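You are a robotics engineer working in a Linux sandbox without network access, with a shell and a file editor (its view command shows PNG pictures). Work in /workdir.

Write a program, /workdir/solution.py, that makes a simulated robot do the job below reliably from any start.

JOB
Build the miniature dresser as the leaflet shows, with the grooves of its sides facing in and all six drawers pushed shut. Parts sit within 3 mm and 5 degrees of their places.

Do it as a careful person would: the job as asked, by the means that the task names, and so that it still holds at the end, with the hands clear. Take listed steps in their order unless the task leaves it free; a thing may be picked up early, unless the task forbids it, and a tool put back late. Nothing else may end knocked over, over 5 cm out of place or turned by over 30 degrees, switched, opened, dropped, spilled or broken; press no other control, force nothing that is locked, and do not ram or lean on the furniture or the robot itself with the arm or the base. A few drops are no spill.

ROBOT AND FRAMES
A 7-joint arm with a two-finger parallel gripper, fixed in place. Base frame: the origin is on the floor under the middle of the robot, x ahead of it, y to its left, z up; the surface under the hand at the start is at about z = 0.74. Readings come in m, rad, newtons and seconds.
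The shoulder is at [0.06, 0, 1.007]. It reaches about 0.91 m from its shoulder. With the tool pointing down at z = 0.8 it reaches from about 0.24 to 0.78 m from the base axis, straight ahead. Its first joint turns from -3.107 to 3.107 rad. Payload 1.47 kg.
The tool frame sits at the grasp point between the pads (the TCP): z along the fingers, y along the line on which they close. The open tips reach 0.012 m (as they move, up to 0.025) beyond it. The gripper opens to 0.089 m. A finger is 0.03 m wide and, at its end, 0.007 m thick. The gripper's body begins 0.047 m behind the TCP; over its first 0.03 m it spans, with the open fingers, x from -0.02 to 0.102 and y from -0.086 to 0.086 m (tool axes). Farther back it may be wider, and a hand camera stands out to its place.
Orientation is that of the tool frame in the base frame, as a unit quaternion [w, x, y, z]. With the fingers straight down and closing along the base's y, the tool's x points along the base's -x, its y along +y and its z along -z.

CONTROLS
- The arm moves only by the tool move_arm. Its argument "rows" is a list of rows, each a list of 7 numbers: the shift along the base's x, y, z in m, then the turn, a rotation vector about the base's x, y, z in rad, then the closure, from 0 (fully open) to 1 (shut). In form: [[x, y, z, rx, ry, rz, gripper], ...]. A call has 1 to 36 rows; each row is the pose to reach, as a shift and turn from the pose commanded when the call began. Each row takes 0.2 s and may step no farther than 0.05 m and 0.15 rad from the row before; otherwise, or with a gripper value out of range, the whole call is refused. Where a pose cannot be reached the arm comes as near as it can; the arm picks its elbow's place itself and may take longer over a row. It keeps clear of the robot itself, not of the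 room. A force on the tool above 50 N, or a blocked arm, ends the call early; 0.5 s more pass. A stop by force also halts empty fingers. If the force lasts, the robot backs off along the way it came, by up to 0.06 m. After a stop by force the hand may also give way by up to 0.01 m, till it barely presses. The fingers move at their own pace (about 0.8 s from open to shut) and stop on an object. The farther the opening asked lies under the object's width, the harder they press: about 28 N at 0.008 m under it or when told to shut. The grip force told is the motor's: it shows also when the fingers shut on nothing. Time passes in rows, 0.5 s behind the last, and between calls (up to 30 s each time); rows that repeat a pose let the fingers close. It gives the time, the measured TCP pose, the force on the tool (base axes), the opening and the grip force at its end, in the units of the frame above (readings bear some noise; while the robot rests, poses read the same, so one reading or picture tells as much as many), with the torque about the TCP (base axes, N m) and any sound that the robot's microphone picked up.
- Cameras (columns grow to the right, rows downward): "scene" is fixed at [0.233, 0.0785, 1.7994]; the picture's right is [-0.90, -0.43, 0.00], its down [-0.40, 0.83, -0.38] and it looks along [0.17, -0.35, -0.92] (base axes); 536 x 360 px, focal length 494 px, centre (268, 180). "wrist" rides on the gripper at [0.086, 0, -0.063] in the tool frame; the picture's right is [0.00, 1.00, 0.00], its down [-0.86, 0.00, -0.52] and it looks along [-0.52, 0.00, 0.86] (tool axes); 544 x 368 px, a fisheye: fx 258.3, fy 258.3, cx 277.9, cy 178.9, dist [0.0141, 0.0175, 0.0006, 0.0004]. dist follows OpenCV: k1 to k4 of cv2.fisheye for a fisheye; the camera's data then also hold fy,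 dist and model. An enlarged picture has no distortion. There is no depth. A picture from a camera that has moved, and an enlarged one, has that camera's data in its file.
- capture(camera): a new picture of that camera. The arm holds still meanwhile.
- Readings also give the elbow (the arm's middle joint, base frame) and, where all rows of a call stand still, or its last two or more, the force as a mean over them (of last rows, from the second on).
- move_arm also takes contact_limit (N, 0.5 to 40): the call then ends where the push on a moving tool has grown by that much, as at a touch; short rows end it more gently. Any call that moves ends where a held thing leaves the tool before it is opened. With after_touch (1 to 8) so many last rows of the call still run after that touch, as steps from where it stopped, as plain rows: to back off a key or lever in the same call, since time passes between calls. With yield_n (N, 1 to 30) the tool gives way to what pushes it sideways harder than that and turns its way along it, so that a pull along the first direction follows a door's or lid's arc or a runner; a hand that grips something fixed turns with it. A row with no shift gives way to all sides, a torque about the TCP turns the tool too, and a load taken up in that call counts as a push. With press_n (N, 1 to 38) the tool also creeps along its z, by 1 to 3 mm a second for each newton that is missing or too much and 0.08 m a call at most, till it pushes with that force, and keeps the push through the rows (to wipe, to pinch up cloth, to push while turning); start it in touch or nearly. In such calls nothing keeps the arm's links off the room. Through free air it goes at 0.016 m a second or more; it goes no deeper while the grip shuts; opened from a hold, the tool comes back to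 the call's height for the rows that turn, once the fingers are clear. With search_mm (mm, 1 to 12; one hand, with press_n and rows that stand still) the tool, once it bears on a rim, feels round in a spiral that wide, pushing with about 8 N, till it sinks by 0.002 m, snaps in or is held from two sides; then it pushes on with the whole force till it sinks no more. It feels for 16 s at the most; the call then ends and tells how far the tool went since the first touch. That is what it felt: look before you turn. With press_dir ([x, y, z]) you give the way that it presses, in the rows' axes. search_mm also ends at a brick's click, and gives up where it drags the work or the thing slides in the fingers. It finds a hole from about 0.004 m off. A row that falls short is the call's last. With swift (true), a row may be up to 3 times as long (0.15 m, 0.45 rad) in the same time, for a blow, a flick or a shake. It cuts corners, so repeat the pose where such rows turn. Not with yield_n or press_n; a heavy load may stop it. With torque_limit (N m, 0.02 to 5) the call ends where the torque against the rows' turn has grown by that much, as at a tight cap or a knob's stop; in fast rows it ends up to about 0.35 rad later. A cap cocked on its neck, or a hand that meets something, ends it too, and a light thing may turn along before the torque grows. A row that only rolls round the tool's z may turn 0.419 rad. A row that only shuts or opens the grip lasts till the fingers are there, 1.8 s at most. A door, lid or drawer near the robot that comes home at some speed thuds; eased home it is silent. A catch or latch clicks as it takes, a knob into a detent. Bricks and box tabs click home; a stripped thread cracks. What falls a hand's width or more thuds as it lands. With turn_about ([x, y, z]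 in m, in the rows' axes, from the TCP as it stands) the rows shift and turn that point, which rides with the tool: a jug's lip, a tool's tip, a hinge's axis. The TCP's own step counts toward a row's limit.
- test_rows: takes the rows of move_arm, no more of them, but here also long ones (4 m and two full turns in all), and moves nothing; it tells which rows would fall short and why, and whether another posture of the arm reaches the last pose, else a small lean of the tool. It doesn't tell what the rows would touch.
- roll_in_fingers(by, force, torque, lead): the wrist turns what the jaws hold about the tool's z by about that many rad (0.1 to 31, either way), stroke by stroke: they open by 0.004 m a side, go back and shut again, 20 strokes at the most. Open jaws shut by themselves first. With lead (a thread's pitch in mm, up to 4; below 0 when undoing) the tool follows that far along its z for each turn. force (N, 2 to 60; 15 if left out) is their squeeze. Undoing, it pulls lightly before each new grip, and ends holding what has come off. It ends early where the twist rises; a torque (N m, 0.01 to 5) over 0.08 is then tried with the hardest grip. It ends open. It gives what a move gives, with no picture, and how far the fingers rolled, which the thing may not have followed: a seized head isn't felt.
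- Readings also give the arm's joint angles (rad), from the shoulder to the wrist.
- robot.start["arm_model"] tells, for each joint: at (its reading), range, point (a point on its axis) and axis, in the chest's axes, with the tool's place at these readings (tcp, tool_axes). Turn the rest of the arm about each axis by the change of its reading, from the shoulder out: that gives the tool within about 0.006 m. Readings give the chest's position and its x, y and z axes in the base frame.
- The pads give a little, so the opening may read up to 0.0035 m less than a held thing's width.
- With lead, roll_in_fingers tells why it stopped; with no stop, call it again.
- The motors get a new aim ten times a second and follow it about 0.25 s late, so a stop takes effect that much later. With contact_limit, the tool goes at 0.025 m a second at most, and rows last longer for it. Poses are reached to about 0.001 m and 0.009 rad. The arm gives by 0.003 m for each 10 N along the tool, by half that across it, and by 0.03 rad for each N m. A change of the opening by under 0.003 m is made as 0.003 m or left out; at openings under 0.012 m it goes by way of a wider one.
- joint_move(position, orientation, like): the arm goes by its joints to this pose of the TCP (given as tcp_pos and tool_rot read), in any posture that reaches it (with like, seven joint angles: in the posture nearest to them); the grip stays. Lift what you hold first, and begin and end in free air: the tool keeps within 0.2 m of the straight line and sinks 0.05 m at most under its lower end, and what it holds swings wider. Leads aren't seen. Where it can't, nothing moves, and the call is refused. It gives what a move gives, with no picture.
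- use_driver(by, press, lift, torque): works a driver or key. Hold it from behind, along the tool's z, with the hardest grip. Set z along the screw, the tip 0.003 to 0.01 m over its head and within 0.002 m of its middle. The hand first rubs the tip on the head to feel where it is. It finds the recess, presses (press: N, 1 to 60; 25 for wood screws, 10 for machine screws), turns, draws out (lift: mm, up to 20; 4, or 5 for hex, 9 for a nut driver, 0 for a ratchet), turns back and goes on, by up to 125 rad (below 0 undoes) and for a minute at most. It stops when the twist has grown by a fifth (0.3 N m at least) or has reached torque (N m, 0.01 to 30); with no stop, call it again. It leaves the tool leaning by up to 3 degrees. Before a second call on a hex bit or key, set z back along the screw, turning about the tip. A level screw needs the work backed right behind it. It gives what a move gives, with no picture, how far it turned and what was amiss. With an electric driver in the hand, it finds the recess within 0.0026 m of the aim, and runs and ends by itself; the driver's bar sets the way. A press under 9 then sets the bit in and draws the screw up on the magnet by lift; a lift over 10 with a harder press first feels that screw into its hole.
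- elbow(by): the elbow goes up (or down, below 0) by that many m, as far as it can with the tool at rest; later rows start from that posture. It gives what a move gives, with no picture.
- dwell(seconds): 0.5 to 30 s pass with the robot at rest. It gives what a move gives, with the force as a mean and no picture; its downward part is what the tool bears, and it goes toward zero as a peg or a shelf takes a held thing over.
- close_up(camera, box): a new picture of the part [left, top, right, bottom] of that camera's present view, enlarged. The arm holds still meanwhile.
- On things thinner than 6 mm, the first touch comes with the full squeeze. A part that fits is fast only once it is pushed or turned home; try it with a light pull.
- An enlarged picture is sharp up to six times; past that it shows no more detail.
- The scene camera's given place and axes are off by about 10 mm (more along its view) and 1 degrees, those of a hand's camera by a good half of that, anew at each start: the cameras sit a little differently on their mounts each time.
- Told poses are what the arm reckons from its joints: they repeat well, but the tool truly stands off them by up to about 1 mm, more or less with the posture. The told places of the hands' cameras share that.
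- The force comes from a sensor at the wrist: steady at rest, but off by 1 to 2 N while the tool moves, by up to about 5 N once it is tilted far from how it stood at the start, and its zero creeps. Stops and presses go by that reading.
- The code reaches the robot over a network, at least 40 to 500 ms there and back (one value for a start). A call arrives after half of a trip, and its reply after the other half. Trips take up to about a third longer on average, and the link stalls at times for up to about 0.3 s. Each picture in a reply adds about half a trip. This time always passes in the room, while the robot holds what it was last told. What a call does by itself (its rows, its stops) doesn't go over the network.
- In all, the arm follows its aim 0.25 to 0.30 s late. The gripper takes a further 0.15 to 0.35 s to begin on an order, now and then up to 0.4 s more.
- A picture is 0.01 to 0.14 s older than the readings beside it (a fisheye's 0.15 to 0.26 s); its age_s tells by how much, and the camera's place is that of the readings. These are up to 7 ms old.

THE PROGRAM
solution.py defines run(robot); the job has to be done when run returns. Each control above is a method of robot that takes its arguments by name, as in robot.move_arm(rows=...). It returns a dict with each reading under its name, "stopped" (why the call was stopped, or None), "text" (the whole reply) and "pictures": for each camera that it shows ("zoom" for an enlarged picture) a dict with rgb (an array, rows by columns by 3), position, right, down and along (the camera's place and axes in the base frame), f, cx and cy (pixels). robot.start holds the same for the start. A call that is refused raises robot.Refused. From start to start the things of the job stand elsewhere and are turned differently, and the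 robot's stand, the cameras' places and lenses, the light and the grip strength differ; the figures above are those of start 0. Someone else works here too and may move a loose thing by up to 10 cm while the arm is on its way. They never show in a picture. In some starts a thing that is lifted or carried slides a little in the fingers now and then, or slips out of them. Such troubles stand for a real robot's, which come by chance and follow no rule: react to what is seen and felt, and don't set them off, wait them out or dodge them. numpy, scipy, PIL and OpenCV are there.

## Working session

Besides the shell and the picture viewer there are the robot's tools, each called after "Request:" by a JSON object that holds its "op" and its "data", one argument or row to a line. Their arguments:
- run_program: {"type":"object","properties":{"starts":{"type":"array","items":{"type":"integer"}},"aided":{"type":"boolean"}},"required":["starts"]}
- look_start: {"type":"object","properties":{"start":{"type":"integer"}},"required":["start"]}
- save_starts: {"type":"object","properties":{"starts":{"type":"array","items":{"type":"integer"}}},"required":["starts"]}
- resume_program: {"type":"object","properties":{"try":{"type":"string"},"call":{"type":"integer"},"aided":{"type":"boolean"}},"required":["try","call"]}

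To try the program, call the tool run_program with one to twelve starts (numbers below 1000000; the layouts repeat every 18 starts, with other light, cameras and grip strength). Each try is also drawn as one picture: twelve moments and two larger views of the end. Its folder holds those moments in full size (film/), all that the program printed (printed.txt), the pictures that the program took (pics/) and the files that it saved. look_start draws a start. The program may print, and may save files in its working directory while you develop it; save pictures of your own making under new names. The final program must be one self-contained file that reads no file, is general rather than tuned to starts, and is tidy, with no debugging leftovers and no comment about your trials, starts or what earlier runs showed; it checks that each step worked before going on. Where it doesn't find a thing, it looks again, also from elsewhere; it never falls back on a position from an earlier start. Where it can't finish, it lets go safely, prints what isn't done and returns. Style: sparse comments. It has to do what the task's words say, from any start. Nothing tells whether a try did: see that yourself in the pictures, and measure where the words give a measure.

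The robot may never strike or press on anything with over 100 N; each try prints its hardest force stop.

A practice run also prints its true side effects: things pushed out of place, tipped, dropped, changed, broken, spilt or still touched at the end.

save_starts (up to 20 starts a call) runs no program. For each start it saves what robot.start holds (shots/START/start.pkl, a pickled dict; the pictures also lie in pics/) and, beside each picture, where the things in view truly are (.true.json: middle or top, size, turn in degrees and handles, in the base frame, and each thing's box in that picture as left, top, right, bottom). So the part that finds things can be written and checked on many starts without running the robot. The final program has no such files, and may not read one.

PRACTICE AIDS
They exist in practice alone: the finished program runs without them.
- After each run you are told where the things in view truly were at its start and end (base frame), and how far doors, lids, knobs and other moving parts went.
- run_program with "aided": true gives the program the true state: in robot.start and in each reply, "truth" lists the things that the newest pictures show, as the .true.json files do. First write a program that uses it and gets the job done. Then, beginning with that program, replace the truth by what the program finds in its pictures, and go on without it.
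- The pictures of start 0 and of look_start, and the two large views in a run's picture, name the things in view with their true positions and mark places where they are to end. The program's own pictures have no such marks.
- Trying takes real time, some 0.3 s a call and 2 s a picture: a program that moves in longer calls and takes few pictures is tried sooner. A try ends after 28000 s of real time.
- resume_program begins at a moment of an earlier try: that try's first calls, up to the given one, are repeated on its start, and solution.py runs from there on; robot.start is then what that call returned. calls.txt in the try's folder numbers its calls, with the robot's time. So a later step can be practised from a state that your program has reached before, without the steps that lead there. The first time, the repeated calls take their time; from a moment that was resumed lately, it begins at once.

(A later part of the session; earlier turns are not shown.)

```bash
cd /workdir && cat src/30_vision.py src/35_search.py src/40_arm.py
```

```text
# ---------------------------------------------------------------- pictures

class View:
    """A picture with its camera's pose in the base frame and, for the wrist camera, the tool's."""

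    def __init__(self, picture, tool=None, opening=0.0):
        self.rgb, self.tool, self.opening = picture["rgb"], tool, opening
        self.f, self.centre = picture["f"], np.array([picture["cx"], picture["cy"]]) - 0.5
        self.fisheye = np.array(picture["dist"]) if picture.get("model") == "fisheye" else None
        rot = Rotation.from_matrix(np.c_[picture["right"], picture["down"], picture["along"]]).as_matrix()
        self.told = self.pose = frame(rot, picture["position"])
        self.size = np.array(self.rgb.shape[1::-1])
        self.smooth = cv2.GaussianBlur(self.rgb.astype(np.float32), (0, 0), 0.7)

    def mounted(self, error):
        """The camera's pose once the error of its mount (tool frame) is allowed for."""
        return self.tool @ error @ inv(self.tool) @ self.told

    def pixels(self, points):
        """Pixels of points given in the camera's frame."""
        if self.fisheye is None:
            return points[:, :2] / points[:, 2:].clip(1e-3) * self.f + self.centre
        r = norm(points[:, :2], axis=1).clip(1e-9)
        t = np.arctan2(r, points[:, 2])
        t = t * (1 + sum(k * t ** (2 * i + 2) for i, k in enumerate(self.fisheye)))
        return points[:, :2] * (t / r)[:, None] * self.f + self.centre

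    def project(self, points):
        return self.pixels(apply(inv(self.pose), np.atleast_2d(points)))

    def within(self, pixels, margin=3):
        ok = ((pixels > margin) & (pixels < self.size - 1 - margin)).all(axis=-1)
        if self.fisheye is not None:
            ok &= norm(pixels - self.centre, axis=-1) < 1.05 * self.f
        return ok

    def sample(self, pixels):
        flat = pixels.reshape(pixels.shape[0], -1, 2).astype(np.float32)
        colours = cv2.remap(self.smooth, flat, None, cv2.INTER_LINEAR, borderMode=cv2.BORDER_REPLICATE)
        return colours.reshape(*pixels.shape[:-1], 3)


class Trace:
    """The visible edge pieces of a shape in one view, with the picture's edges found across each."""

    def __init__(self, view, shape, seen_from, covers, reach):
        self.view, self.reach = view, reach
        eye = inv(seen_from)[:3, 3]
        pixels = view.pixels(apply(seen_from, shape.points))
        step = view.pixels(apply(seen_from, shape.points + MM * shape.along)) - pixels
        scale = norm(step, axis=1)
        stride = np.round(7 / scale.clip(0.3)).clip(1).astype(int)
        index = np.flatnonzero((shape.rank % stride == 0) & (scale > 0.25) & view.within(pixels))
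        index = index[~shape.hides(eye, shape.points[index])]
        for other, seen in covers:
            back = inv(seen)
            index = index[~other.hides(back[:3, 3], apply(back @ seen_from, shape.points[index]))]
        self.points, self.pixels = shape.points[index], pixels[index]
        self.group = shape.group[index]
        tangent = step[index] / scale[index, None]
        self.normal = tangent[:, ::-1] * [-1, 1]
        beyond = np.einsum("nkd,nd->nk", shape.around[index], self.points - eye).argmax(axis=1)
        outline = ~shape.wood[index, beyond]
        self.weight = np.where(outline, 1.0, np.interp(shape.bend[index], (20, 28, 50, 55), (0.02, 0.35, 0.35, 0.6)))
        self.weight *= np.where(shape.wood[index].mean(axis=1) > 0.5, 0.4, 1.0)
        self.weight *= np.minimum(1, (shape.length * scale)[index] / 5)
        apart = self.pixels[:, None] - self.pixels
        in_line = (np.abs((apart * self.normal).sum(axis=2)) < 1.5) & (np.abs(self.normal @ self.normal.T) > 0.97)
        self.weight /= (in_line * (1 - norm(apart, axis=2) / 7).clip(0)).sum(axis=1).clip(1)
        self.pull = self.weight * shape.stress[self.group]
        self.strength = self.place = np.zeros((0, 2 * reach + 1))
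        if len(index):
            self.scan(tangent, np.minimum(3.0, 0.5 * (scale * stride)[index]))

    def scan(self, tangent, half):
        offsets = np.arange(-self.reach - 2, self.reach + 3)
        grid = (self.pixels[:, None, None] + offsets[:, None, None] * self.normal[:, None, None]
                + np.linspace(-1, 1, 5)[:, None] * (tangent * half[:, None])[:, None, None])
        colour = self.view.sample(grid).mean(axis=2)
        slope = norm(colour[:, 2:] - colour[:, :-2], axis=2)
        level = (colour[:, 2:] + colour[:, :-2]).mean(axis=2) / 2
        left, mid, right = slope[:, :-2], slope[:, 1:-1], slope[:, 2:]
        contrast = (mid - 1.5).clip(0) / (level[:, 1:-1] + 25)
        peak = (mid > left) & (mid >= right) & self.view.within(grid[:, 2:-2, 2], 1)
        self.strength = peak * contrast ** 2 / (contrast ** 2 + 0.09 ** 2)
        self.place = offsets[2:-2] + peak * 0.5 * (right - left) / (2 * mid - left - right).clip(1e-6)

    def offsets(self, seen_from):
        return ((self.view.pixels(apply(seen_from, self.points)) - self.pixels) * self.normal).sum(axis=1)


class Fit:
    """Fits parameters to pictures. Each sight is (view, shape, parameters -> pose in the camera, covers)."""

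    def __init__(self, sights, sigma, start=None, search=True):
        self.sights, self.sigma = sights, np.asarray(sigma, float)
        self.d = np.zeros(len(self.sigma)) if start is None else np.array(start, float)
        self.support = self.balance = self.evidence = 0.0
        if search and self.trace(None):
            self.search()
            if self.trace(6):
                self.search(0.25)
        for widths in ((2.5, 1.8, 1.3), (1.3, 1.0, 0.8, 0.8)):
            if self.trace(7):
                for width in widths:
                    self.refine(width)

    def trace(self, reach):
        """Looks across the edges as they now lie, and takes their motion as linear in the parameters."""
        traces, rates = [], []
        nudges = 0.01 * np.diag(self.sigma)
        if not self.sights or reach is None and not self.trace(1):
            return False
        if reach is None:
            reach = int(np.clip(3 * np.percentile(norm(self.rate, axis=1), 90), 6, 90))
        for view, shape, seen_from, covers in self.sights:
            t = Trace(view, shape, seen_from(self.d), covers, reach)
            traces.append(t)
            rates.append(np.transpose([t.offsets(seen_from(self.d + n)) for n in nudges]) * 100)
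        self.traces, self.reach, self.rate, self.at = traces, reach, np.vstack(rates), self.d / self.sigma
        self.strength, self.place, self.weight, self.pull, self.group = (
            np.concatenate(column) for column in zip(*((t.strength, t.place, t.weight, t.pull, t.group) for t in traces)))
        self.count = len(self.weight)
        return self.count >= 8

    def table(self, width):
        """For each edge piece and offset, how well a picture edge bears it out."""
        best = self.strength.copy()
        for k in range(1, int(2.5 * width) + 1):
            fade = np.exp(-0.5 * (k / width) ** 2)
            best[:, k:] = np.maximum(best[:, k:], fade * self.strength[:, :-k])
            best[:, :-k] = np.maximum(best[:, :-k], fade * self.strength[:, k:])
        return np.pad(best * self.pull[:, None], ((0, 0), (1, 1))).astype(np.float32)

    def search(self, size=1.0):
        """Random search that narrows down on several of its best guesses at once."""
        rng = np.random.default_rng(0)
        rows = np.arange(0, self.count, 1 + self.count // 350)
        rate, n = self.rate[rows], len(self.at)
        gain, axes = np.linalg.eigh(rate.T @ rate / len(rows))
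        pixels = np.sqrt(gain.clip(1e-9))
        width = max(1.0, min(self.reach / 8, size * pixels.max() / 2.5))
        steps = np.minimum(1.3 * size, self.reach / 2 / pixels)
        seeds, each = self.at[None], 6000
        while True:
            guesses = seeds[:, None] + (rng.normal(size=(len(seeds), each, n)) * steps) @ axes.T
            guesses = np.vstack([seeds, guesses.reshape(-1, n)])
            cells = np.rint((guesses - self.at) @ rate.T).astype(int).clip(-self.reach - 1, self.reach + 1)
            score = self.table(width)[rows, cells + self.reach + 1].sum(axis=1) / self.pull[rows].sum()
            order = np.argsort(0.004 * (guesses ** 2).sum(axis=1) - score)[:300]
            seeds = guesses[order[:1]]
            for g in guesses[order]:
                if len(seeds) < 10 and norm((seeds - g) @ axes * pixels, axis=1).min() > 1.5 * width:
                    seeds = np.vstack([seeds, g])
            if width < 0.8:
                break
            steps, each, width = np.minimum(0.7 * size, 0.8 * width / pixels), 350, 0.75 * width
        self.d = seeds[0] * self.sigma

    def refine(self, width):
        x = self.d / self.sigma
        miss = self.place - (self.rate @ (x - self.at))[:, None]
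        vote = self.strength * np.exp(-0.5 * (miss / width) ** 2)
        best = np.arange(self.count), vote.argmax(axis=1)
        miss, vote = miss[best], vote[best]
        w = vote * self.pull / 2.0 ** 2
        information = self.rate.T @ (self.rate * w[:, None]) + np.eye(len(x))
        self.d = (x + np.linalg.solve(information, self.rate.T @ (w * miss) - x)) * self.sigma
        self.support = float(vote @ self.weight / self.weight.sum())
        self.evidence = float((np.sqrt(vote) - 0.4) @ self.weight)
        votes, totals = (np.bincount(self.group, w, 3) for w in (vote * self.weight, self.weight))
        self.balance = float(np.exp(np.log((votes + 0.5) / (totals + 3)).mean()))


def widen(fit, sigma, *stages):
    """Fits with narrow doubt, then with that of each stage (below, margin, sigma) if the support is below its mark.

    A wider fit is kept only if it does better by the margin.
    """
    best = fit(sigma)
    for below, margin, wider in stages:
        if best.support < below and (other := fit(wider)).support > best.support + margin:
            best = other
    return best


# ---------------------------------------------------------------- finding things

def resting(shape, rot, lift=0.0):
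    """The pose of a shape that rests with this turn on the board, or this far (mm) above it."""
    x, y, _ = apply(rot, shape.middle)
    return frame(pos=(-x, -y, (BOARD + lift) * MM - apply(rot, shape.corners)[:, 2].min())) @ rot


class Template:
    """A resting shape's edges as seen from above, in three groups by their direction."""

    LAYER = 4.5

    def __init__(self, shape, rot, lift=0.0):
        self.rest = resting(shape, rot, lift)
        eyes = [apply(inv(self.rest), np.array([0.13 * np.cos(a), 0.13 * np.sin(a), 0.33])) for a in np.arange(8) * 0.785]
        index = np.flatnonzero((shape.rank % (6 if shape.radius > 0.05 else 5) == 0) & (shape.bend > 40))
        seen = np.mean([~shape.hides(eye, shape.points[index]) for eye in eyes], axis=0)
        seen *= np.where(shape.wood[index].mean(axis=1) > 0.5, 0.4, 1.0)
        index, seen = index[seen > 0.3], seen[seen > 0.3]
        points, along = apply(self.rest, shape.points[index]) / MM, shape.along[index] @ rot[:3, :3].T
        self.upright = np.abs(along[:, 2]) > 0.8
        layer = (points[:, 2] - BOARD) / self.LAYER
        self.layer = np.rint(np.where(self.upright, 4 * np.rint(layer / 4), layer)).astype(int)
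        self.points, self.angle = points[:, :2], np.arctan2(along[:, 1], along[:, 0])
        self.group = np.abs(along).argmax(axis=1)
        totals = np.bincount(self.group, seen, 3)
        self.weight, self.power = seen / totals[self.group], np.sqrt(totals) / np.sqrt(totals).sum()
        self.radius = norm(self.points, axis=1).max()


class Chart:
    """The edges of several views laid onto level planes over an area (mm, in the frame `home`)."""

    def __init__(self, views, home, area, pitch=2.0):
        self.views, self.home, self.pitch, self.layers = views, home, pitch, {}
        self.xs, self.ys = (np.arange(a, b, pitch) for a, b in area)
        self.tensors = [self.tensor(view) for view in views]

    def tensor(self, view):
        """For each pixel: how surely it lies on an edge, times the edge's direction; and whether it counts."""
        height = view.pose[2, 3] - self.home[2, 3]
        scale = view.f * MM * max(0.5, -view.pose[2, 2]) / height
        light = np.log(view.smooth + 25)
        gx, gy = (cv2.Sobel(light, cv2.CV_32F, *order, scale=0.25) for order in ((1, 0), (0, 1)))
        tensor = np.dstack([(a * b).mean(axis=2) for a, b in ((gx, gx), (gx, gy), (gy, gy))])
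        tensor /= tensor[..., :1] + tensor[..., 2:] + 0.07 ** 2
        tensor = cv2.GaussianBlur(tensor, (0, 0), max(0.4, 0.45 * self.pitch * scale))
        valid = view.within(np.dstack(np.meshgrid(*map(np.arange, view.size)))).astype(np.uint8)
        for solid in Hand.at(view.opening).shown.solids if view.tool is not None else ():
            outline = view.project(apply(view.tool, solid.points)).clip(-3000, 3000).astype(np.int32)
            cv2.fillConvexPoly(valid, cv2.convexHull(outline), 0)
        return np.dstack([tensor, cv2.erode(valid, np.ones((7, 7)))]).astype(np.float32)

    def layer(self, index):
        """Evidence at one height: for level edges (two maps, by twice their angle) and for upright ones."""
        if index not in self.layers:
            x, y = np.meshgrid(self.xs, self.ys)
            points = np.stack([x, y, 0 * x + BOARD + index * Template.LAYER], axis=-1) * MM
            total, count = np.zeros((3, *x.shape), np.float32), 0.1
            for view, tensor in zip(self.views, self.tensors):
                pixels = view.project(apply(self.home, points.reshape(-1, 3))).reshape(*x.shape, 2)
                pixels = pixels.clip(-1e4, 1e4).astype(np.float32)
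                a, b, c, valid = np.moveaxis(cv2.remap(tensor, pixels, None, cv2.INTER_LINEAR), -1, 0)
                (uy, vy), (ux, vx) = (np.moveaxis(np.gradient(pixels, axis=k), -1, 0) for k in (0, 1))
                xx, xy, yy = (a * p * r + b * (p * s + q * r) + c * q * s
                              for p, q, r, s in ((ux, vx, ux, vx), (ux, vx, uy, vy), (uy, vy, uy, vy)))
                gain = valid * (a + c) / (xx + yy + 1e-9)
                cos, sin = (yy - xx) * gain, -2 * xy * gain
                eye = apply(inv(self.home), view.pose[:3, 3]) / MM
                ray = 2 * np.arctan2(y - eye[1], x - eye[0])
                total += [cos, sin, cos * np.cos(ray) + sin * np.sin(ray)]
                count = count + valid
            self.layers[index] = (total / count).astype(np.float32)
        return self.layers[index]

    def find(self, template, count):
        """The best places for a template, as (score, pose)."""
        edge = int(template.radius / self.pitch) + 2
        maps = {k: np.pad(self.layer(k), ((0, 0), (edge, edge), (edge, edge))) for k in set(template.layer)}
        rows, columns = len(self.ys), len(self.xs)
        best, yaws = np.full((rows, columns), -1, np.float32), np.zeros((rows, columns))
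        for yaw in np.linspace(0, 2 * np.pi, 4 * int(template.radius / self.pitch + 1), endpoint=False):
            rot = np.array([[np.cos(yaw), -np.sin(yaw)], [np.sin(yaw), np.cos(yaw)]])
            cells = np.rint(template.points @ rot.T / self.pitch).astype(int) + edge
            angle = 2 * (template.angle + yaw)
            gains = np.c_[np.cos(angle), np.sin(angle), 0 * angle]
            gains = np.where(template.upright[:, None], [0, 0, 1], gains) * template.weight[:, None]
            sums = np.zeros((3, rows, columns), np.float32)
            for (i, j), layer, gain, group in zip(cells, template.layer, gains, template.group):
                for k in np.flatnonzero(np.abs(gain) > 0.1 * np.abs(gain).max()):
                    cv2.scaleAdd(maps[layer][k, j:j + rows, i:i + columns], gain[k], sums[group], sums[group])
            score = np.exp(np.tensordot(template.power.astype(np.float32), np.log(sums.clip(0.01)), 1))
            yaws[score > best] = yaw
            best = np.maximum(best, score)
        found = []
        for _ in range(count):
            j, i = np.unravel_index(best.argmax(), best.shape)
            pose = self.home @ shift(self.xs[i], self.ys[j]) @ turn("z", yaws[j, i] / DEG) @ template.rest
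            found.append((float(best[j, i]), pose))
            cv2.circle(best, (int(i), int(j)), int(22 / self.pitch), -1, -1)
        return found


# ---------------------------------------------------------------- the arm

class Trouble(Exception):
    """A step didn't work out; the caller looks again and retries."""


class Chain:
    """The arm's kinematics, for choosing postures."""

    def __init__(self, start):
        model = start["arm_model"]
        chest = frame(np.transpose(start["chest axes"]), start["chest position"])
        self.at, (self.low, self.high) = np.array(model["at"]), np.transpose(model["range"])
        self.points, self.axes = apply(chest, np.array(model["point"])), np.array(model["axis"]) @ chest[:3, :3].T
        self.axes /= norm(self.axes, axis=1)[:, None]
        self.tool = chest @ frame(Rotation.from_matrix(np.transpose(model["tool_axes"])).as_matrix(), model["tcp"])
        self.shoulder = self.points[0]

    def forward(self, joints):
        m, points, axes = np.eye(4), [], []
        for point, axis, angle in zip(self.points, self.axes, joints - self.at):
            points.append(apply(m, point))
            axes.append(m[:3, :3] @ axis)
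            rot = cv2.Rodrigues(axis * angle)[0]
            m = m @ frame(rot, point - rot @ point)
        return m @ self.tool, np.array(points), np.array(axes)

    def solve(self, goal, seed):
        """Joints for the pose, with the elbow as upright as the limits allow; None if out of reach."""
        low, high = self.low + 0.1, self.high - 0.1
        # The arm bridges the small gap in its wrist's roll by itself, with a swing of the elbow.
        low[3], low[6], high[6] = 0.62, -3.19, 3.19
        q, lean = np.clip(seed, low, high), 0.004 * np.array([0, 0, 1, 0, 0.5, 0, 0])
        for _ in range(40):
            pose, points, axes = self.forward(q)
            miss = np.r_[goal[:3, 3] - pose[:3, 3], 0.3 * cv2.Rodrigues(goal[:3, :3] @ pose[:3, :3].T)[0][:, 0]]
            rates = np.vstack([np.cross(axes, pose[:3, 3] - points).T, 0.3 * axes.T, np.diag(lean)])
            wanted, free = np.r_[miss, -lean * q], np.ones(7, bool)
            for _ in range(3):
                j = rates * free
                d = np.linalg.solve(j.T @ j + 1e-4 * np.eye(7), j.T @ wanted)
                stuck = free & ((q <= low) & (d < 0) | (q >= high) & (d > 0))
                if not stuck.any():
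                    break
                free &= ~stuck
            q = np.clip(q + d * min(1.0, 0.5 / max(np.abs(d).max(), 1e-9)), low, high)
            if np.abs(d).max() < 3e-3:
                break
        near_body = q[0] > 1.8 and q[1] > 0.75
        return q if norm(miss) < 2 * MM and abs(q[2]) < 1.3 and not near_body else None

    def postures(self, goal):
        wrist = goal[:3, 3] - 0.25 * goal[:3, 2] - self.shoulder
        if norm(wrist) > 0.75:
            return []
        seed = np.array([np.arctan2(wrist[1], wrist[0]), 0, 0, 1.6, 0, 1.5, 0])
        x = self.forward(seed)[0][:3, :3].T @ goal[:3, 0]
        roll = np.arctan2(x[1], x[0])
        rolls = [roll] if abs(roll) < 2.4 else [roll, roll - np.sign(roll) * 2 * np.pi]
        found = [self.solve(goal, np.r_[seed[:6], r]) for r in rolls]
        return sorted((q for q in found if q is not None), key=lambda q: abs(q[2]) + 0.5 * abs(q[6]))

    def line(self, first, last, shares):
        """The tool's poses on the direct way between two postures."""
        return [self.forward(first + s * (last - first))[0] for s in shares]

    def sweep(self, first, last):
        """The poses between the ends of that way, a row apart at the most."""
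        shares = np.linspace(0, 1, 21)
        poses = self.line(first, last, shares)
        rows = np.cumsum([0] + [max(np.divide(gap(a, b), (40, 7.6))) for a, b in zip(poses, poses[1:])])
        return self.line(first, last, np.interp(np.linspace(0, rows[-1], int(rows[-1]) + 2), rows, shares)[1:-1])


def apart(a, b):
    """How much two postures differ, leaving aside turns of two joints that cancel each other."""
    d = a - b
    return np.abs([d[0] + d[2], d[1], d[3], d[5], d[4] + d[6]]).max()


def between(a, b, share):
    rot = cv2.Rodrigues(rotvec(b @ inv(a)) * share)[0]
    return frame(rot @ a[:3, :3], a[:3, 3] + (b[:3, 3] - a[:3, 3]) * share)


class Arm:
    def __init__(self, robot):
        self.robot, self.chain = robot, Chain(robot.start)
        self.closure, self.mount, self.lens = 0.0, np.eye(4), View(robot.start["pictures"]["wrist"])
        self.read(robot.start)
        self.aim = self.pose

    def read(self, reply):
        w, x, y, z = reply["tool_rot"]
        self.pose = frame(Rotation.from_quat([x, y, z, w]).as_matrix(), reply["tcp_pos"])
        self.opening, self.joints = reply["gripper_width"] / MM, np.array(reply["joint angles"])
        self.stopped = reply["stopped"]

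    def move(self, *legs, touch=None):
        """Straight moves; a leg is (pose, mm for each row). True if the last pose was reached."""
        path, last = [], self.aim
        for goal, pace in legs:
            length, angle = gap(last, goal)
            count = max(1, int(np.ceil(max(length / pace, angle / min(8.4, max(1.0, 0.4 * pace))))))
            path += [between(last, goal, (k + 1) / count) for k in range(count)]
            last = goal
        options = {"contact_limit": float(touch)} if touch else {}
        while path:
            part = list(itertools.takewhile(lambda p: gap(self.aim, p)[1] < 150, path[:36]))
            path = path[len(part):]
            rows = [[*(p[:3, 3] - self.aim[:3, 3]), *rotvec(p @ inv(self.aim)), self.closure] for p in part]
            self.read(self.robot.move_arm(rows=np.array(rows).tolist(), **options))
            self.aim = part[-1]
            length, angle = gap(self.aim, self.pose)
            if self.stopped or length > 5 or angle > 2.5:
                self.aim = self.pose
                return False
        return True

    def go(self, goal, pace=30):
        """A straight move through free air, made good once if it falls short."""
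        if not self.move((goal, pace)) and (self.stopped or not self.move((goal, pace))):
            raise Trouble(f"the arm didn't get there ({self.stopped or 'out of reach'})")

    def grip(self, opening):
        self.closure = float(np.clip(1 - opening / 88.9, 0, 1))
        self.move((self.aim, 1))

    def repose(self, joints):
        """Takes up the posture nearest to these joints, with the tool's pose unchanged."""
        x, y, z, w = Rotation.from_matrix(self.aim[:3, :3]).as_quat().tolist()
        try:
            self.read(self.robot.joint_move(position=self.aim[:3, 3].tolist(), orientation=[w, x, y, z],
                                            like=joints.tolist()))
        except self.robot.Refused:
            return
        if self.stopped:
            self.aim = self.pose
            raise Trouble(f"the arm was stopped ({self.stopped})")

    def view(self, picture):
        view = View(picture, self.pose, self.opening)
        view.pose = view.mounted(self.mount)
        return view

    def settle(self):
        self.read(self.robot.dwell(seconds=0.5))
        length, angle = gap(self.aim, self.pose)
        if length > 1.2 or angle > 0.7:
            self.aim = self.pose

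    def zoom(self, middle, half):
        half = np.minimum(np.clip(half, 46, 170), np.minimum(middle, self.lens.size - middle))
        area = np.rint(np.r_[middle - half, middle + half]).astype(int).tolist()
        return self.view(self.robot.close_up(camera="wrist", box=area)["pictures"]["zoom"])

    def look(self):
        """A wide picture of what lies before the wrist camera."""
        self.settle()
        return self.zoom(self.lens.centre, 135)

    def look_at(self, points, margin=6):
        """An enlarged wrist picture of these points, with a margin in mm."""
        self.settle()
        seen = apply(inv(self.pose @ self.mount @ CAMERA), points)
        pixels = self.lens.pixels(seen).clip([4, 4], self.lens.size - [5, 24])
        return self.zoom((pixels.min(axis=0) + pixels.max(axis=0)) / 2,
                         np.ptp(pixels, axis=0).max() / 2 + self.lens.f * margin * MM / norm(seen, axis=1).min())
```

```bash
cd /workdir && cat src/50_bench.py src/60_scout.py
```

```text
# ---------------------------------------------------------------- what stands where

class Bench:
    """The known parts, with clearance checks, routes and measurements.

    `home` is the dresser's frame as it was first found, and stays with the board. The base is loose, so `site`
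    follows it.
    """

    def __init__(self, robot):
        self.robot, self.arm = robot, Arm(robot)
        self.home, self.base, self.parts = np.eye(4), Part(KINDS["base"], np.eye(4)), []
        self.held, self.hold, self.racks = None, np.eye(4), None
        self.floor, self.board_hue, self.leaflet = TABLE, None, leaflet(-330, 330, 105)
        self.failed, self.setbacks, self.dice = [], 0, np.random.default_rng(0)

    @property
    def site(self):
        return self.base.pose

    @property
    def built(self):
        return [self.base] + [p for p in self.parts if p.slot]

    @property
    def loose(self):
        return [p for p in self.parts if not p.slot and p is not self.held]

    def cloud(self, *skip):
        """Points on everything that the hand may meet."""
        sheet = np.linspace(*self.leaflet.edges.swapaxes(0, 1), 40).reshape(-1, 3)
        return np.vstack([apply(self.home, sheet)] + [apply(p.pose, p.kind.bulk.skin) for p in [self.base] + self.parts
                                                      if p is not self.held and p not in skip])

    def clearance(self, body, pose, cloud):
        corners = apply(inv(self.home) @ pose, body.corners)
        return min(body.distance(apply(inv(pose), cloud)), corners[:, 2].min() / MM - self.floor,
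                   DECK.depth(corners).min() / MM, self.leaflet.depth(corners).min() / MM)

    def free(self, tool, cloud):
        """Clearance (mm) of the hand as it is now, and of what it holds, with the tool at this pose."""
        least = self.clearance(Hand.at(self.arm.opening), tool, cloud)
        return min(least, self.clearance(self.held.kind.bulk, tool @ self.hold, cloud)) if self.held else least

    # ------------------------------------------------------------ routes

    def perch(self, tool, joints, height, cloud):
        """A roomy pose at this height, over the given one or beside it, with a free way to it and its posture."""
        rise = max(0.0, self.home[2, 3] + height * MM - tool[2, 3])
        inward = np.r_[(self.arm.chain.shoulder - tool[:3, 3])[:2], 0]
        least, best, most = min(self.free(tool, cloud), 6) - 0.5, None, 0
        for pull in sorted({0, 30 * MM, 0.3 * rise, 0.6 * rise, rise, -0.4 * rise}, key=lambda p: (p < 0, p)):
            high = frame(pos=pull * inward / norm(inward) + [0, 0, rise]) @ tool
            room = self.free(high, cloud)
            posture = self.arm.chain.solve(high, joints) if room > most else None
            if posture is not None and apart(posture, joints) < 1.2 and all(
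                    self.free(between(tool, high, s), cloud) > least for s in np.linspace(0.2, 0.95, 9) ** 2):
                best, most = (high, posture), room + 3
            if most > 28:
                break
        return best

    def route(self, goal, joints, cloud):
        """The lowest roomy way between two perches, else the least tight: its share of the room wanted, its poses
        and its last posture."""
        arm, best = self.arm, (0, None, None)
        for height in (50, 80, 120, 160, 200, 215, 230, 260, 300, 340, 380):
            first = self.perch(arm.aim, arm.joints, height, cloud)
            second = first and self.perch(goal, joints, height, cloud)
            if second:
                way = [first[0], *arm.chain.sweep(first[1], second[1]), second[0]]
                slack = min(self.free(pose, cloud) / (12 + 50 * s * (1 - s))
                            for pose, s in zip(way, np.linspace(0, 1, len(way))))
                best = max(best, (slack, way, second[1]), key=lambda r: r[0])
                if slack > 1:
                    break
        return best

    def repose(self, joints, cloud):
        """Takes up the planned posture if the arm has strayed from it, high enough for the hand's swing."""
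        arm, low = self.arm, self.arm.aim
        swing = arm.chain.line(arm.joints, joints, np.linspace(0, 1, 9))
        for rise in (0, 40, 80, 130) if np.abs(joints - arm.joints).max() > 0.3 else ():
            up = shift(z=rise)
            if min(self.free(up @ pose, cloud) for pose in swing) > 18 and arm.chain.solve(up @ low, joints) is not None:
                if rise:
                    arm.go(up @ low)
                arm.repose(joints)
                if rise:
                    arm.go(low)
                return

    def travel(self, goal, joints, least=0.45):
        """Rises as far as needed, swings over, and comes down to the goal."""
        arm, cloud = self.arm, self.cloud()
        if apart(joints, arm.joints) > 0.35 or any(
                self.free(between(arm.aim, goal, s), cloud) < 8 for s in np.linspace(0, 1, 8)):
            slack, way, posture = self.route(goal, joints, cloud)
            if slack < least:
                raise Trouble("there is no free way")
            if not arm.move((way[0], 30), *((pose, 48 if slack > 1 else 14) for pose in way)):
                raise Trouble(f"the arm was stopped on its way ({arm.stopped or 'out of reach'})")
            self.repose(posture, cloud)
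        if not np.allclose(arm.aim, goal):
            arm.go(goal)

    def vantage(self, point, distance, side, lean):
        """The tool's pose from which the camera looks at the point from this far."""
        rot = (self.home @ turn("z", side) @ DOWN @ turn("y", -lean))[:3, :3]
        return frame(rot, point - rot @ (CAMERA @ shift(z=distance))[:3, 3])

    def posture(self, goal):
        found = self.arm.chain.postures(goal)
        return min(found, key=lambda q: 4 * abs(q[2]) + np.abs(q - self.arm.joints).max()) if found else None

    def visit(self, goals):
        """Goes to the first of these poses that can be reached in free air."""
        cloud = self.cloud()
        for goal in goals:
            joints = self.posture(goal) if self.free(goal, cloud) > 15 else None
            if joints is not None and abs(joints[2]) < 0.5 and 0.8 < joints[3] < 2.8:
                try:
                    self.travel(goal, joints, 0.8)
                    return True
                except Trouble:
                    pass
        return False

    def overlook(self, point, distance):
        """Brings the camera over a point, as upright as the reach allows and with little turning."""
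        goals = [(tilt, self.vantage(point, distance, side, tilt - 31))
                 for tilt in (0, 10, 20, 30, 42) for side in range(0, 360, 30)]
        goals.sort(key=lambda g: 5 * g[0] + gap(self.arm.aim, g[1])[1])
        return self.visit(goal for _, goal in goals)

    # ------------------------------------------------------------ measurements

    def covers(self, view, part):
        """The bodies that may hide this part in the view."""
        camera, eye, found = inv(view.pose), view.pose[:3, 3], []
        ray = part.centre - eye
        for other in ([] if part.kind is self.base.kind else [self.base]) + self.parts:
            share = np.clip((other.centre - eye) @ ray / (ray @ ray), 0, 1)
            if other is not part and (norm(eye + share * ray - other.centre)
                                      < other.kind.bulk.radius + share * part.kind.bulk.radius):
                found.append((other.kind.bulk, camera @ other.pose))
        if view.tool is not None:
            found.append((Hand.at(view.opening).shown, camera @ view.tool))
        return found

    def fit(self, parts, views, pivot, sigma, shape=None):
        """Fits these parts, as one rigid group, to the views; `motion` is how far they were off."""
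        sigma = np.r_[spread(*sigma), [0.7 * MM] * 2 * len(views) * (len(views) > 1)]
        sights = [(view, shape or part.kind.bulk,
                   lambda d, k=6 + 2 * i, a=inv(view.pose) @ pivot, b=inv(pivot) @ part.pose:
                   frame(pos=np.r_[d[k:k + 2], 0, 0, 0][:3]) @ a @ twist(d) @ b,
                   self.covers(view, part)) for i, view in enumerate(views) for part in parts]
        fit = Fit(sights, sigma)
        fit.motion = pivot @ twist(fit.d) @ inv(pivot)
        return fit

    def measure(self, part, views, sigma, shape=None):
        """Fits one part, with its doubts given in the dresser's axes."""
        fit = self.fit([part], views, frame(self.site[:3, :3], part.centre), sigma, shape)
        fit.pose = fit.motion @ part.pose
        return fit

    def study(self, part, view, pivot, sigma):
        """Fits one part to a view from the hand.

        Of a thin part that is seen edge on, the long edges fix its plane, and the short ones its place within that.
        """
        was, within = part.pose, np.array([True, False, True, False, True, False])
        if part.kind.thin and abs(was[:3, 1] @ pivot[:3, 1]) > 0.7:
            part.pose = self.fit([part], [view], pivot, np.where(within, 0.1, sigma)).motion @ was
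            fit = self.fit([part], [view], pivot, np.where(within, sigma, 0.1), part.kind.shape.stressed(0.1, 3, 0.1))
        else:
            fit = self.fit([part], [view], pivot, sigma)
        fit.pose, part.pose = fit.motion @ part.pose, was
        return fit

    def calibrate(self):
        """Looks at the base from all round, to learn its pose and how the camera truly sits on the hand."""
        views, seen = [], []
        for side, lean in ((90, -28), (45, 12), (0, -25), (-45, 12), (-90, -28), (-135, -10), (135, -10), (180, -28)):
            if len(views) < 5 and self.visit([self.vantage(self.home[:3, 3], 240, side, lean)]):
                view = self.arm.look_at(self.base.corners, 20)
                fit = self.measure(self.base, [view], (7, 7, 5, 1, 1, 1.5))
                if fit.support > 0.55:
                    views.append(view)
                    seen.append(apply(inv(view.pose) @ fit.pose, BASE.corners))
                    self.home = self.base.pose = level(between(self.home, fit.pose, 1 / len(views)))
        if len(views) < 3:
            raise Trouble("the base can't be seen well")
        home = self.home
        sigma = np.concatenate([spread(10, 10, 10, 0.1, 0.1, 3), spread(6, 6, 6, 0.7, 0.7, 0.7)]
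                               + [spread(0.25, 0.25, 0.25, 0.04, 0.04, 0.04)] * len(views))
        sights = [(view, BASE, lambda d, v=view, k=12 + 6 * i:
                   inv(v.mounted(twist(d[6:12] + d[k:k + 6]))) @ home @ twist(d[:6]), self.covers(view, self.base))
                  for i, view in enumerate(views)]

        def misses(x):
            pixels = [v.pixels(apply(pose(x * sigma), BASE.corners)) - v.pixels(corners)
                      for (v, _, pose, _), corners in zip(sights, seen)]
            return np.r_[np.ravel(pixels), x]

        fit = Fit(sights, sigma, least_squares(misses, 0 * sigma).x * sigma, search=False)
        self.home = self.base.pose = home @ twist(fit.d[:6])
        self.arm.mount = twist(fit.d[6:12])

    def follow(self, place):
        """Slides the dresser, with all that is fitted to it, over the board to this pose."""
        moved = level(inv(self.site) @ place)
        moved[2, 3] = 0
        motion = self.site @ moved @ inv(self.site)
        for part in self.built:
            part.pose = motion @ part.pose

    def match(self, view, slot):
        """Fits the dresser's carcass, as far as it stood before this slot's turn, to a view."""
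        parts = [p for p in self.built if not p.slot or not (p.slot.slides or p.slot is slot)]
        pivot = self.site @ slot.at(slot.stroke / 2)
        fit = widen(lambda sigma: self.fit(parts, [view], pivot, sigma),
                    (1.5, 1.5, 0.5, 0.1, 0.1, 0.6), (0.62, 0.04, (6, 6, 0.5, 0.1, 0.1, 3)))
        fit.pose = fit.motion @ self.site
        return fit


# ---------------------------------------------------------------- looking for the parts

class Scout(Bench):
    """Finds the base and the loose parts."""

    STATIONS = ([(x, 5) for x in (-340, -155, 30, 215, 400)] + [(x, -150) for x in (400, 215, 30, -155, -340)],
                [(x, y) for x, y in zip(np.linspace(-420, 460, 12), itertools.cycle((40, -190)))])

    def find_base(self):
        arm, template = self.arm, Template(BASE, UPRIGHT)
        room, start = shift(z=WORKTOP - TABLE), arm.pose
        self.floor = min(275, (start[2, 3] - room[2, 3]) / MM - 45)
        views = [View(self.robot.start["pictures"]["scene"]), arm.view(self.robot.start["pictures"]["wrist"])]
        for angle in (35, -35, 70, -70, 110, -110, 0):
            guesses = [g for v in views for g in Chart([v], room, ((-300, 860), (-860, 860)), 4).find(template, 2)]
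            for score, pose in sorted(guesses, key=lambda g: -g[0])[:3]:
                self.home = self.base.pose = pose
                if score > 0.28 and self.overlook(pose[:3, 3], 420) and self.confirm_base(template):
                    self.floor = ABOVE_ALL
                    return
            shoulder = frame(pos=arm.chain.shoulder)
            self.visit([shoulder @ turn("z", angle) @ inv(shoulder) @ start])
            views = [View(self.robot.capture(camera="scene")["pictures"]["scene"]), arm.look()]
        raise Trouble("the dresser's base wasn't found")

    def confirm_base(self, template):
        view = self.arm.look_at(self.base.corners, 50)
        pose = Chart([view], self.home, ((-160, 160), (-160, 160))).find(template, 1)[0][1]
        fits = [self.measure(Part(self.base.kind, pose @ turn("z", angle)), [view], (2, 2, 5, 0.5, 0.5, 1.5))
                for angle in (0, 180)]
        best = max(fits, key=lambda f: f.support)
        if best.support > 0.68:
            self.home = self.base.pose = level(best.pose)
        return best.support > 0.68

    def find_dresser(self, slot):
        """Looks for the dresser round its last place, in case it has been pushed away."""
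        if not self.overlook(self.base.centre, 380):
            return
        view, was = self.arm.look_at(self.base.corners, 120), self.site
        topped = any(p.kind.name == "top" for p in self.built)
        template = Template(TOP, UPRIGHT, HEIGHT - BOARD) if topped else Template(BASE, UPRIGHT)
        fits = []
        for pose in [was] + [pose for _, pose in Chart([view], was, ((-130, 130), (-130, 130))).find(template, 3)]:
            self.follow(pose if pose[:3, 0] @ was[:3, 0] > 0 else pose @ turn("z", 180))
            fits.append(self.match(view, slot))
        best = max(fits, key=lambda f: f.support)
        self.follow(best.pose if best.support > 0.5 else was)

    def survey(self, spots):
        views = []
        for x, y in spots:
            if self.overlook(apply(self.home, np.array([x, y, BOARD]) * MM), 310):
                if self.arm.opening < 85:
                    self.arm.grip(89)
                views.append(self.arm.look())
        return views

    def get_bearings(self, views):
        """Learns the board's hue in this light, and where the foot of the leaflet's white sheet stands."""
        board = np.random.default_rng(0).uniform(DECK.points.min(axis=0), DECK.points.max(axis=0), (500, 3))
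        board[:, 2] = BOARD * MM
        self.board_hue = np.median(self.hues(self.base, board, views), axis=0)
        x, y = np.meshgrid(np.arange(-400, 400, 4.0), np.arange(100, 170, 2.0))
        points, votes = apply(self.home, np.stack([x, y, 0 * x + TABLE], axis=-1).reshape(-1, 3) * MM), 0
        for view in views:
            pixels = view.project(points).reshape(*x.shape, 2)
            _, green, blue = np.moveaxis(view.sample(pixels) + 4, -1, 0)
            white = (np.log(green / blue) < self.board_hue[1] - 0.12) & (green > 45)
            votes = votes + view.within(pixels) * np.where(white, 1, -1)
        columns = (votes > 0).sum(axis=0) > 1
        xs, feet = x[0, columns], y[(votes > 0).argmax(axis=0)[columns], 0]
        if len(xs) > 80:
            slope, foot = theilslopes(feet, xs, method="joint")[:2]
            xs = xs[np.abs(feet - foot - slope * xs) < 5]
            if np.ptp(xs) > 400:
                self.leaflet = leaflet(xs[0] - 10, xs[-1] + 10, (foot + slope * xs).min() - 4)

    # ------------------------------------------------------------ judging a guess

    def hidden(self, part, eye):
        """The share of a part that the others hide from the eye."""
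        points = apply(part.pose, part.kind.shape.skin[::7])
        hidden = np.zeros(len(points), bool)
        for other in [self.base] + self.parts:
            if other is not part and norm(other.centre - part.centre) < 0.2:
                back = inv(other.pose)
                hidden |= other.kind.shape.hides(apply(back, eye), apply(back, points))
        return hidden.mean()

    def showing(self, part, views, share=0.5):
        """The views that take in this share of a part, and in which little stands before it."""
        return [v for v in views
                if v.within(v.project(part.corners)).mean() > share and self.hidden(part, v.pose[:3, 3]) < 0.6]

    def hues(self, part, points, views):
        """The hues that the views show at these points of a part."""
        colours = [np.zeros((0, 3))]
        for view in views:
            seen = apply(inv(view.pose) @ part.pose, points)
            pixels = view.pixels(seen)
            shown = view.within(pixels)
            for body, pose in self.covers(view, part):
                back = inv(pose)
                shown &= ~body.hides(back[:3, 3], apply(back, seen))
            if shown.any():
                colours.append(view.sample(pixels[shown, None])[:, 0])
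        return -np.diff(np.log(np.vstack(colours) + 4), axis=1)

    def likeness(self, part, views):
        """How well the part's picture agrees with its wood, from 0 to 1."""
        middle, doubt = part.kind.wood
        off = (self.hues(part, part.kind.shape.core, views) - self.board_hue - middle) / doubt
        return np.exp(-0.5 * (off ** 2).sum(axis=1)).sum() / max(1, len(off))

    def judge(self, part, views):
        """Fits a guess to the views, allowing for a tilt if need be, and gives its quality."""
        views = self.showing(part, views)
        if not views:
            return 0.0
        fit = widen(lambda sigma: self.measure(part, views, sigma), (2, 2, 2, 2, 2, 3), (0.65, 0.08, (2, 2, 6, 9, 9, 3)))
        part.pose = fit.pose
        return (fit.support + fit.balance) / 2 * min(1.0, 0.5 + self.likeness(part, views))

    @staticmethod
    def underside(pose, views):
        """True if a drawer should show its hollow in this pose, but no view finds a change of shade inside its rim."""
        steps = []
        for view in views:
            eye = apply(inv(pose), view.pose[:3, 3])
            if eye[2] > 0.45 * norm(eye):
                shades = np.log(view.sample(view.project(apply(pose, RIM)).reshape(-1, 2, 2)).mean(axis=2) + 4)
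                steps.append(np.abs(np.diff(shades)).mean())
        return max(steps, default=1) < 0.18

    def identify(self, part, views, margin=0.0):
        """Makes the part whichever of its look-alikes the views bear out best. True if it stays as it was."""
        kind, pose, options = part.kind, part.pose, []
        for part.kind, turned in itertools.product(kind.twins, kind.turns):
            part.pose = pose @ turned
            fit = self.measure(part, views, (1.2, 1.2, 1.2, 1.5, 1.5, 1.5))
            unchanged = part.kind is kind and any(np.allclose(turned, same) for same in kind.same)
            refuted = kind.name == "drawer" and self.underside(fit.pose, views)
            options.append((fit.evidence + margin * unchanged - 100 * refuted, unchanged, part.kind, fit.pose))
        _, unchanged, part.kind, part.pose = max(options, key=lambda o: o[0])
        return unchanged

    def inspect(self, part, views, doubtful):
        """Adds the views that a guess lacks: both faces of what stands on edge, a closer one of what is in doubt."""
        thin = part.pose[:3, np.argmin(part.kind.shape.high - part.kind.shape.low)]
        for normal in (thin, -thin) if abs(thin[2]) < 0.5 else ():
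            rays = [v.pose[:3, 3] - part.centre for v in self.showing(part, views, 0.9)]
            if not any(0.28 < normal @ ray / norm(ray) < 0.7 for ray in rays):
                x, y, _ = normal @ self.home[:3, :3]
                if self.visit(self.vantage(part.centre, 280, np.arctan2(x, -y) / DEG + swing, tilt - 31)
                              for tilt in (26, 18) for swing in (20, -20, 45, -45)):
                    views.append(self.arm.look_at(part.corners, 50))
        if doubtful and self.overlook(part.centre, 260):
            views.append(self.arm.look_at(part.corners, 25))

    # ------------------------------------------------------------ searching

    def lacking(self, kind):
        return sum(p.kind is kind for p in self.parts) < kind.count

    def overlaps(self, part):
        core = apply(part.pose, part.kind.shape.core)
        return any(np.mean([s.depth(apply(inv(other.pose), core)) < 1.2 * MM for s in other.kind.shape.solids], axis=1)
                   .sum() > 0.2 for other in [self.base] + self.parts if norm(other.centre - part.centre) < 0.1)

    def search(self, views, area):
        """Adds the parts that are lacking, as far as the views show them in the area."""
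        chart, guesses = Chart(views, self.home, area, 2.5), []
        # A doubtful guess at a part's usual rest has to wait, and compete with those at its other rests.
        for rests, least in ((slice(0, 1), 0.56), (slice(1, None), 0.38)):
            fresh = [Part(kind, pose) for kind in KINDS.values() if self.lacking(kind)
                     for rest in kind.rests[rests] for _, pose in chart.find(Template(kind.bulk, *rest), 20)]
            guesses += [(self.judge(part, views), part) for part in fresh
                        if not self.overlaps(part) and self.likeness(part, views) > 0.3]
            for quality, part in sorted(guesses, key=lambda g: -g[0]):
                if quality < least or self.overlaps(part) or not any(map(self.lacking, part.kind.twins)):
                    continue
                self.inspect(part, views, quality < 0.56)
                self.identify(part, self.showing(part, views))
                if self.lacking(part.kind) and self.judge(part, views) > 0.47:
                    self.parts.append(part)

    def review(self, count, centre=None):
        """Looks round a place, then everywhere, until it is known where so many parts lie."""
        self.floor, rounds = ABOVE_ALL, list(self.STATIONS)
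        if centre is not None:
            x, y, _ = apply(inv(self.home), centre) / MM
            rounds.insert(0, [(x - 65, y + 40), (x + 65, y + 40), (x, y - 70)])
            rounds = [np.clip(spots + self.dice.normal(0, 12, np.shape(spots)), (-440, -210), (480, 50))
                      for spots in rounds]
        for spots in rounds:
            views = self.survey(spots)
            if not views:
                continue
            if self.board_hue is None:
                self.get_bearings(views)
            for part in self.loose:
                if self.showing(part, views, 0.95) and self.judge(part, views) < 0.45:
                    self.parts.remove(part)
            low, high = np.clip([np.min(spots, axis=0) - 150, np.max(spots, axis=0) + 150], (-560, -270), (580, 150))
            self.search(views, list(zip(low, high)))
            if len(self.parts) >= count:
                break
        self.floor = TABLE
```

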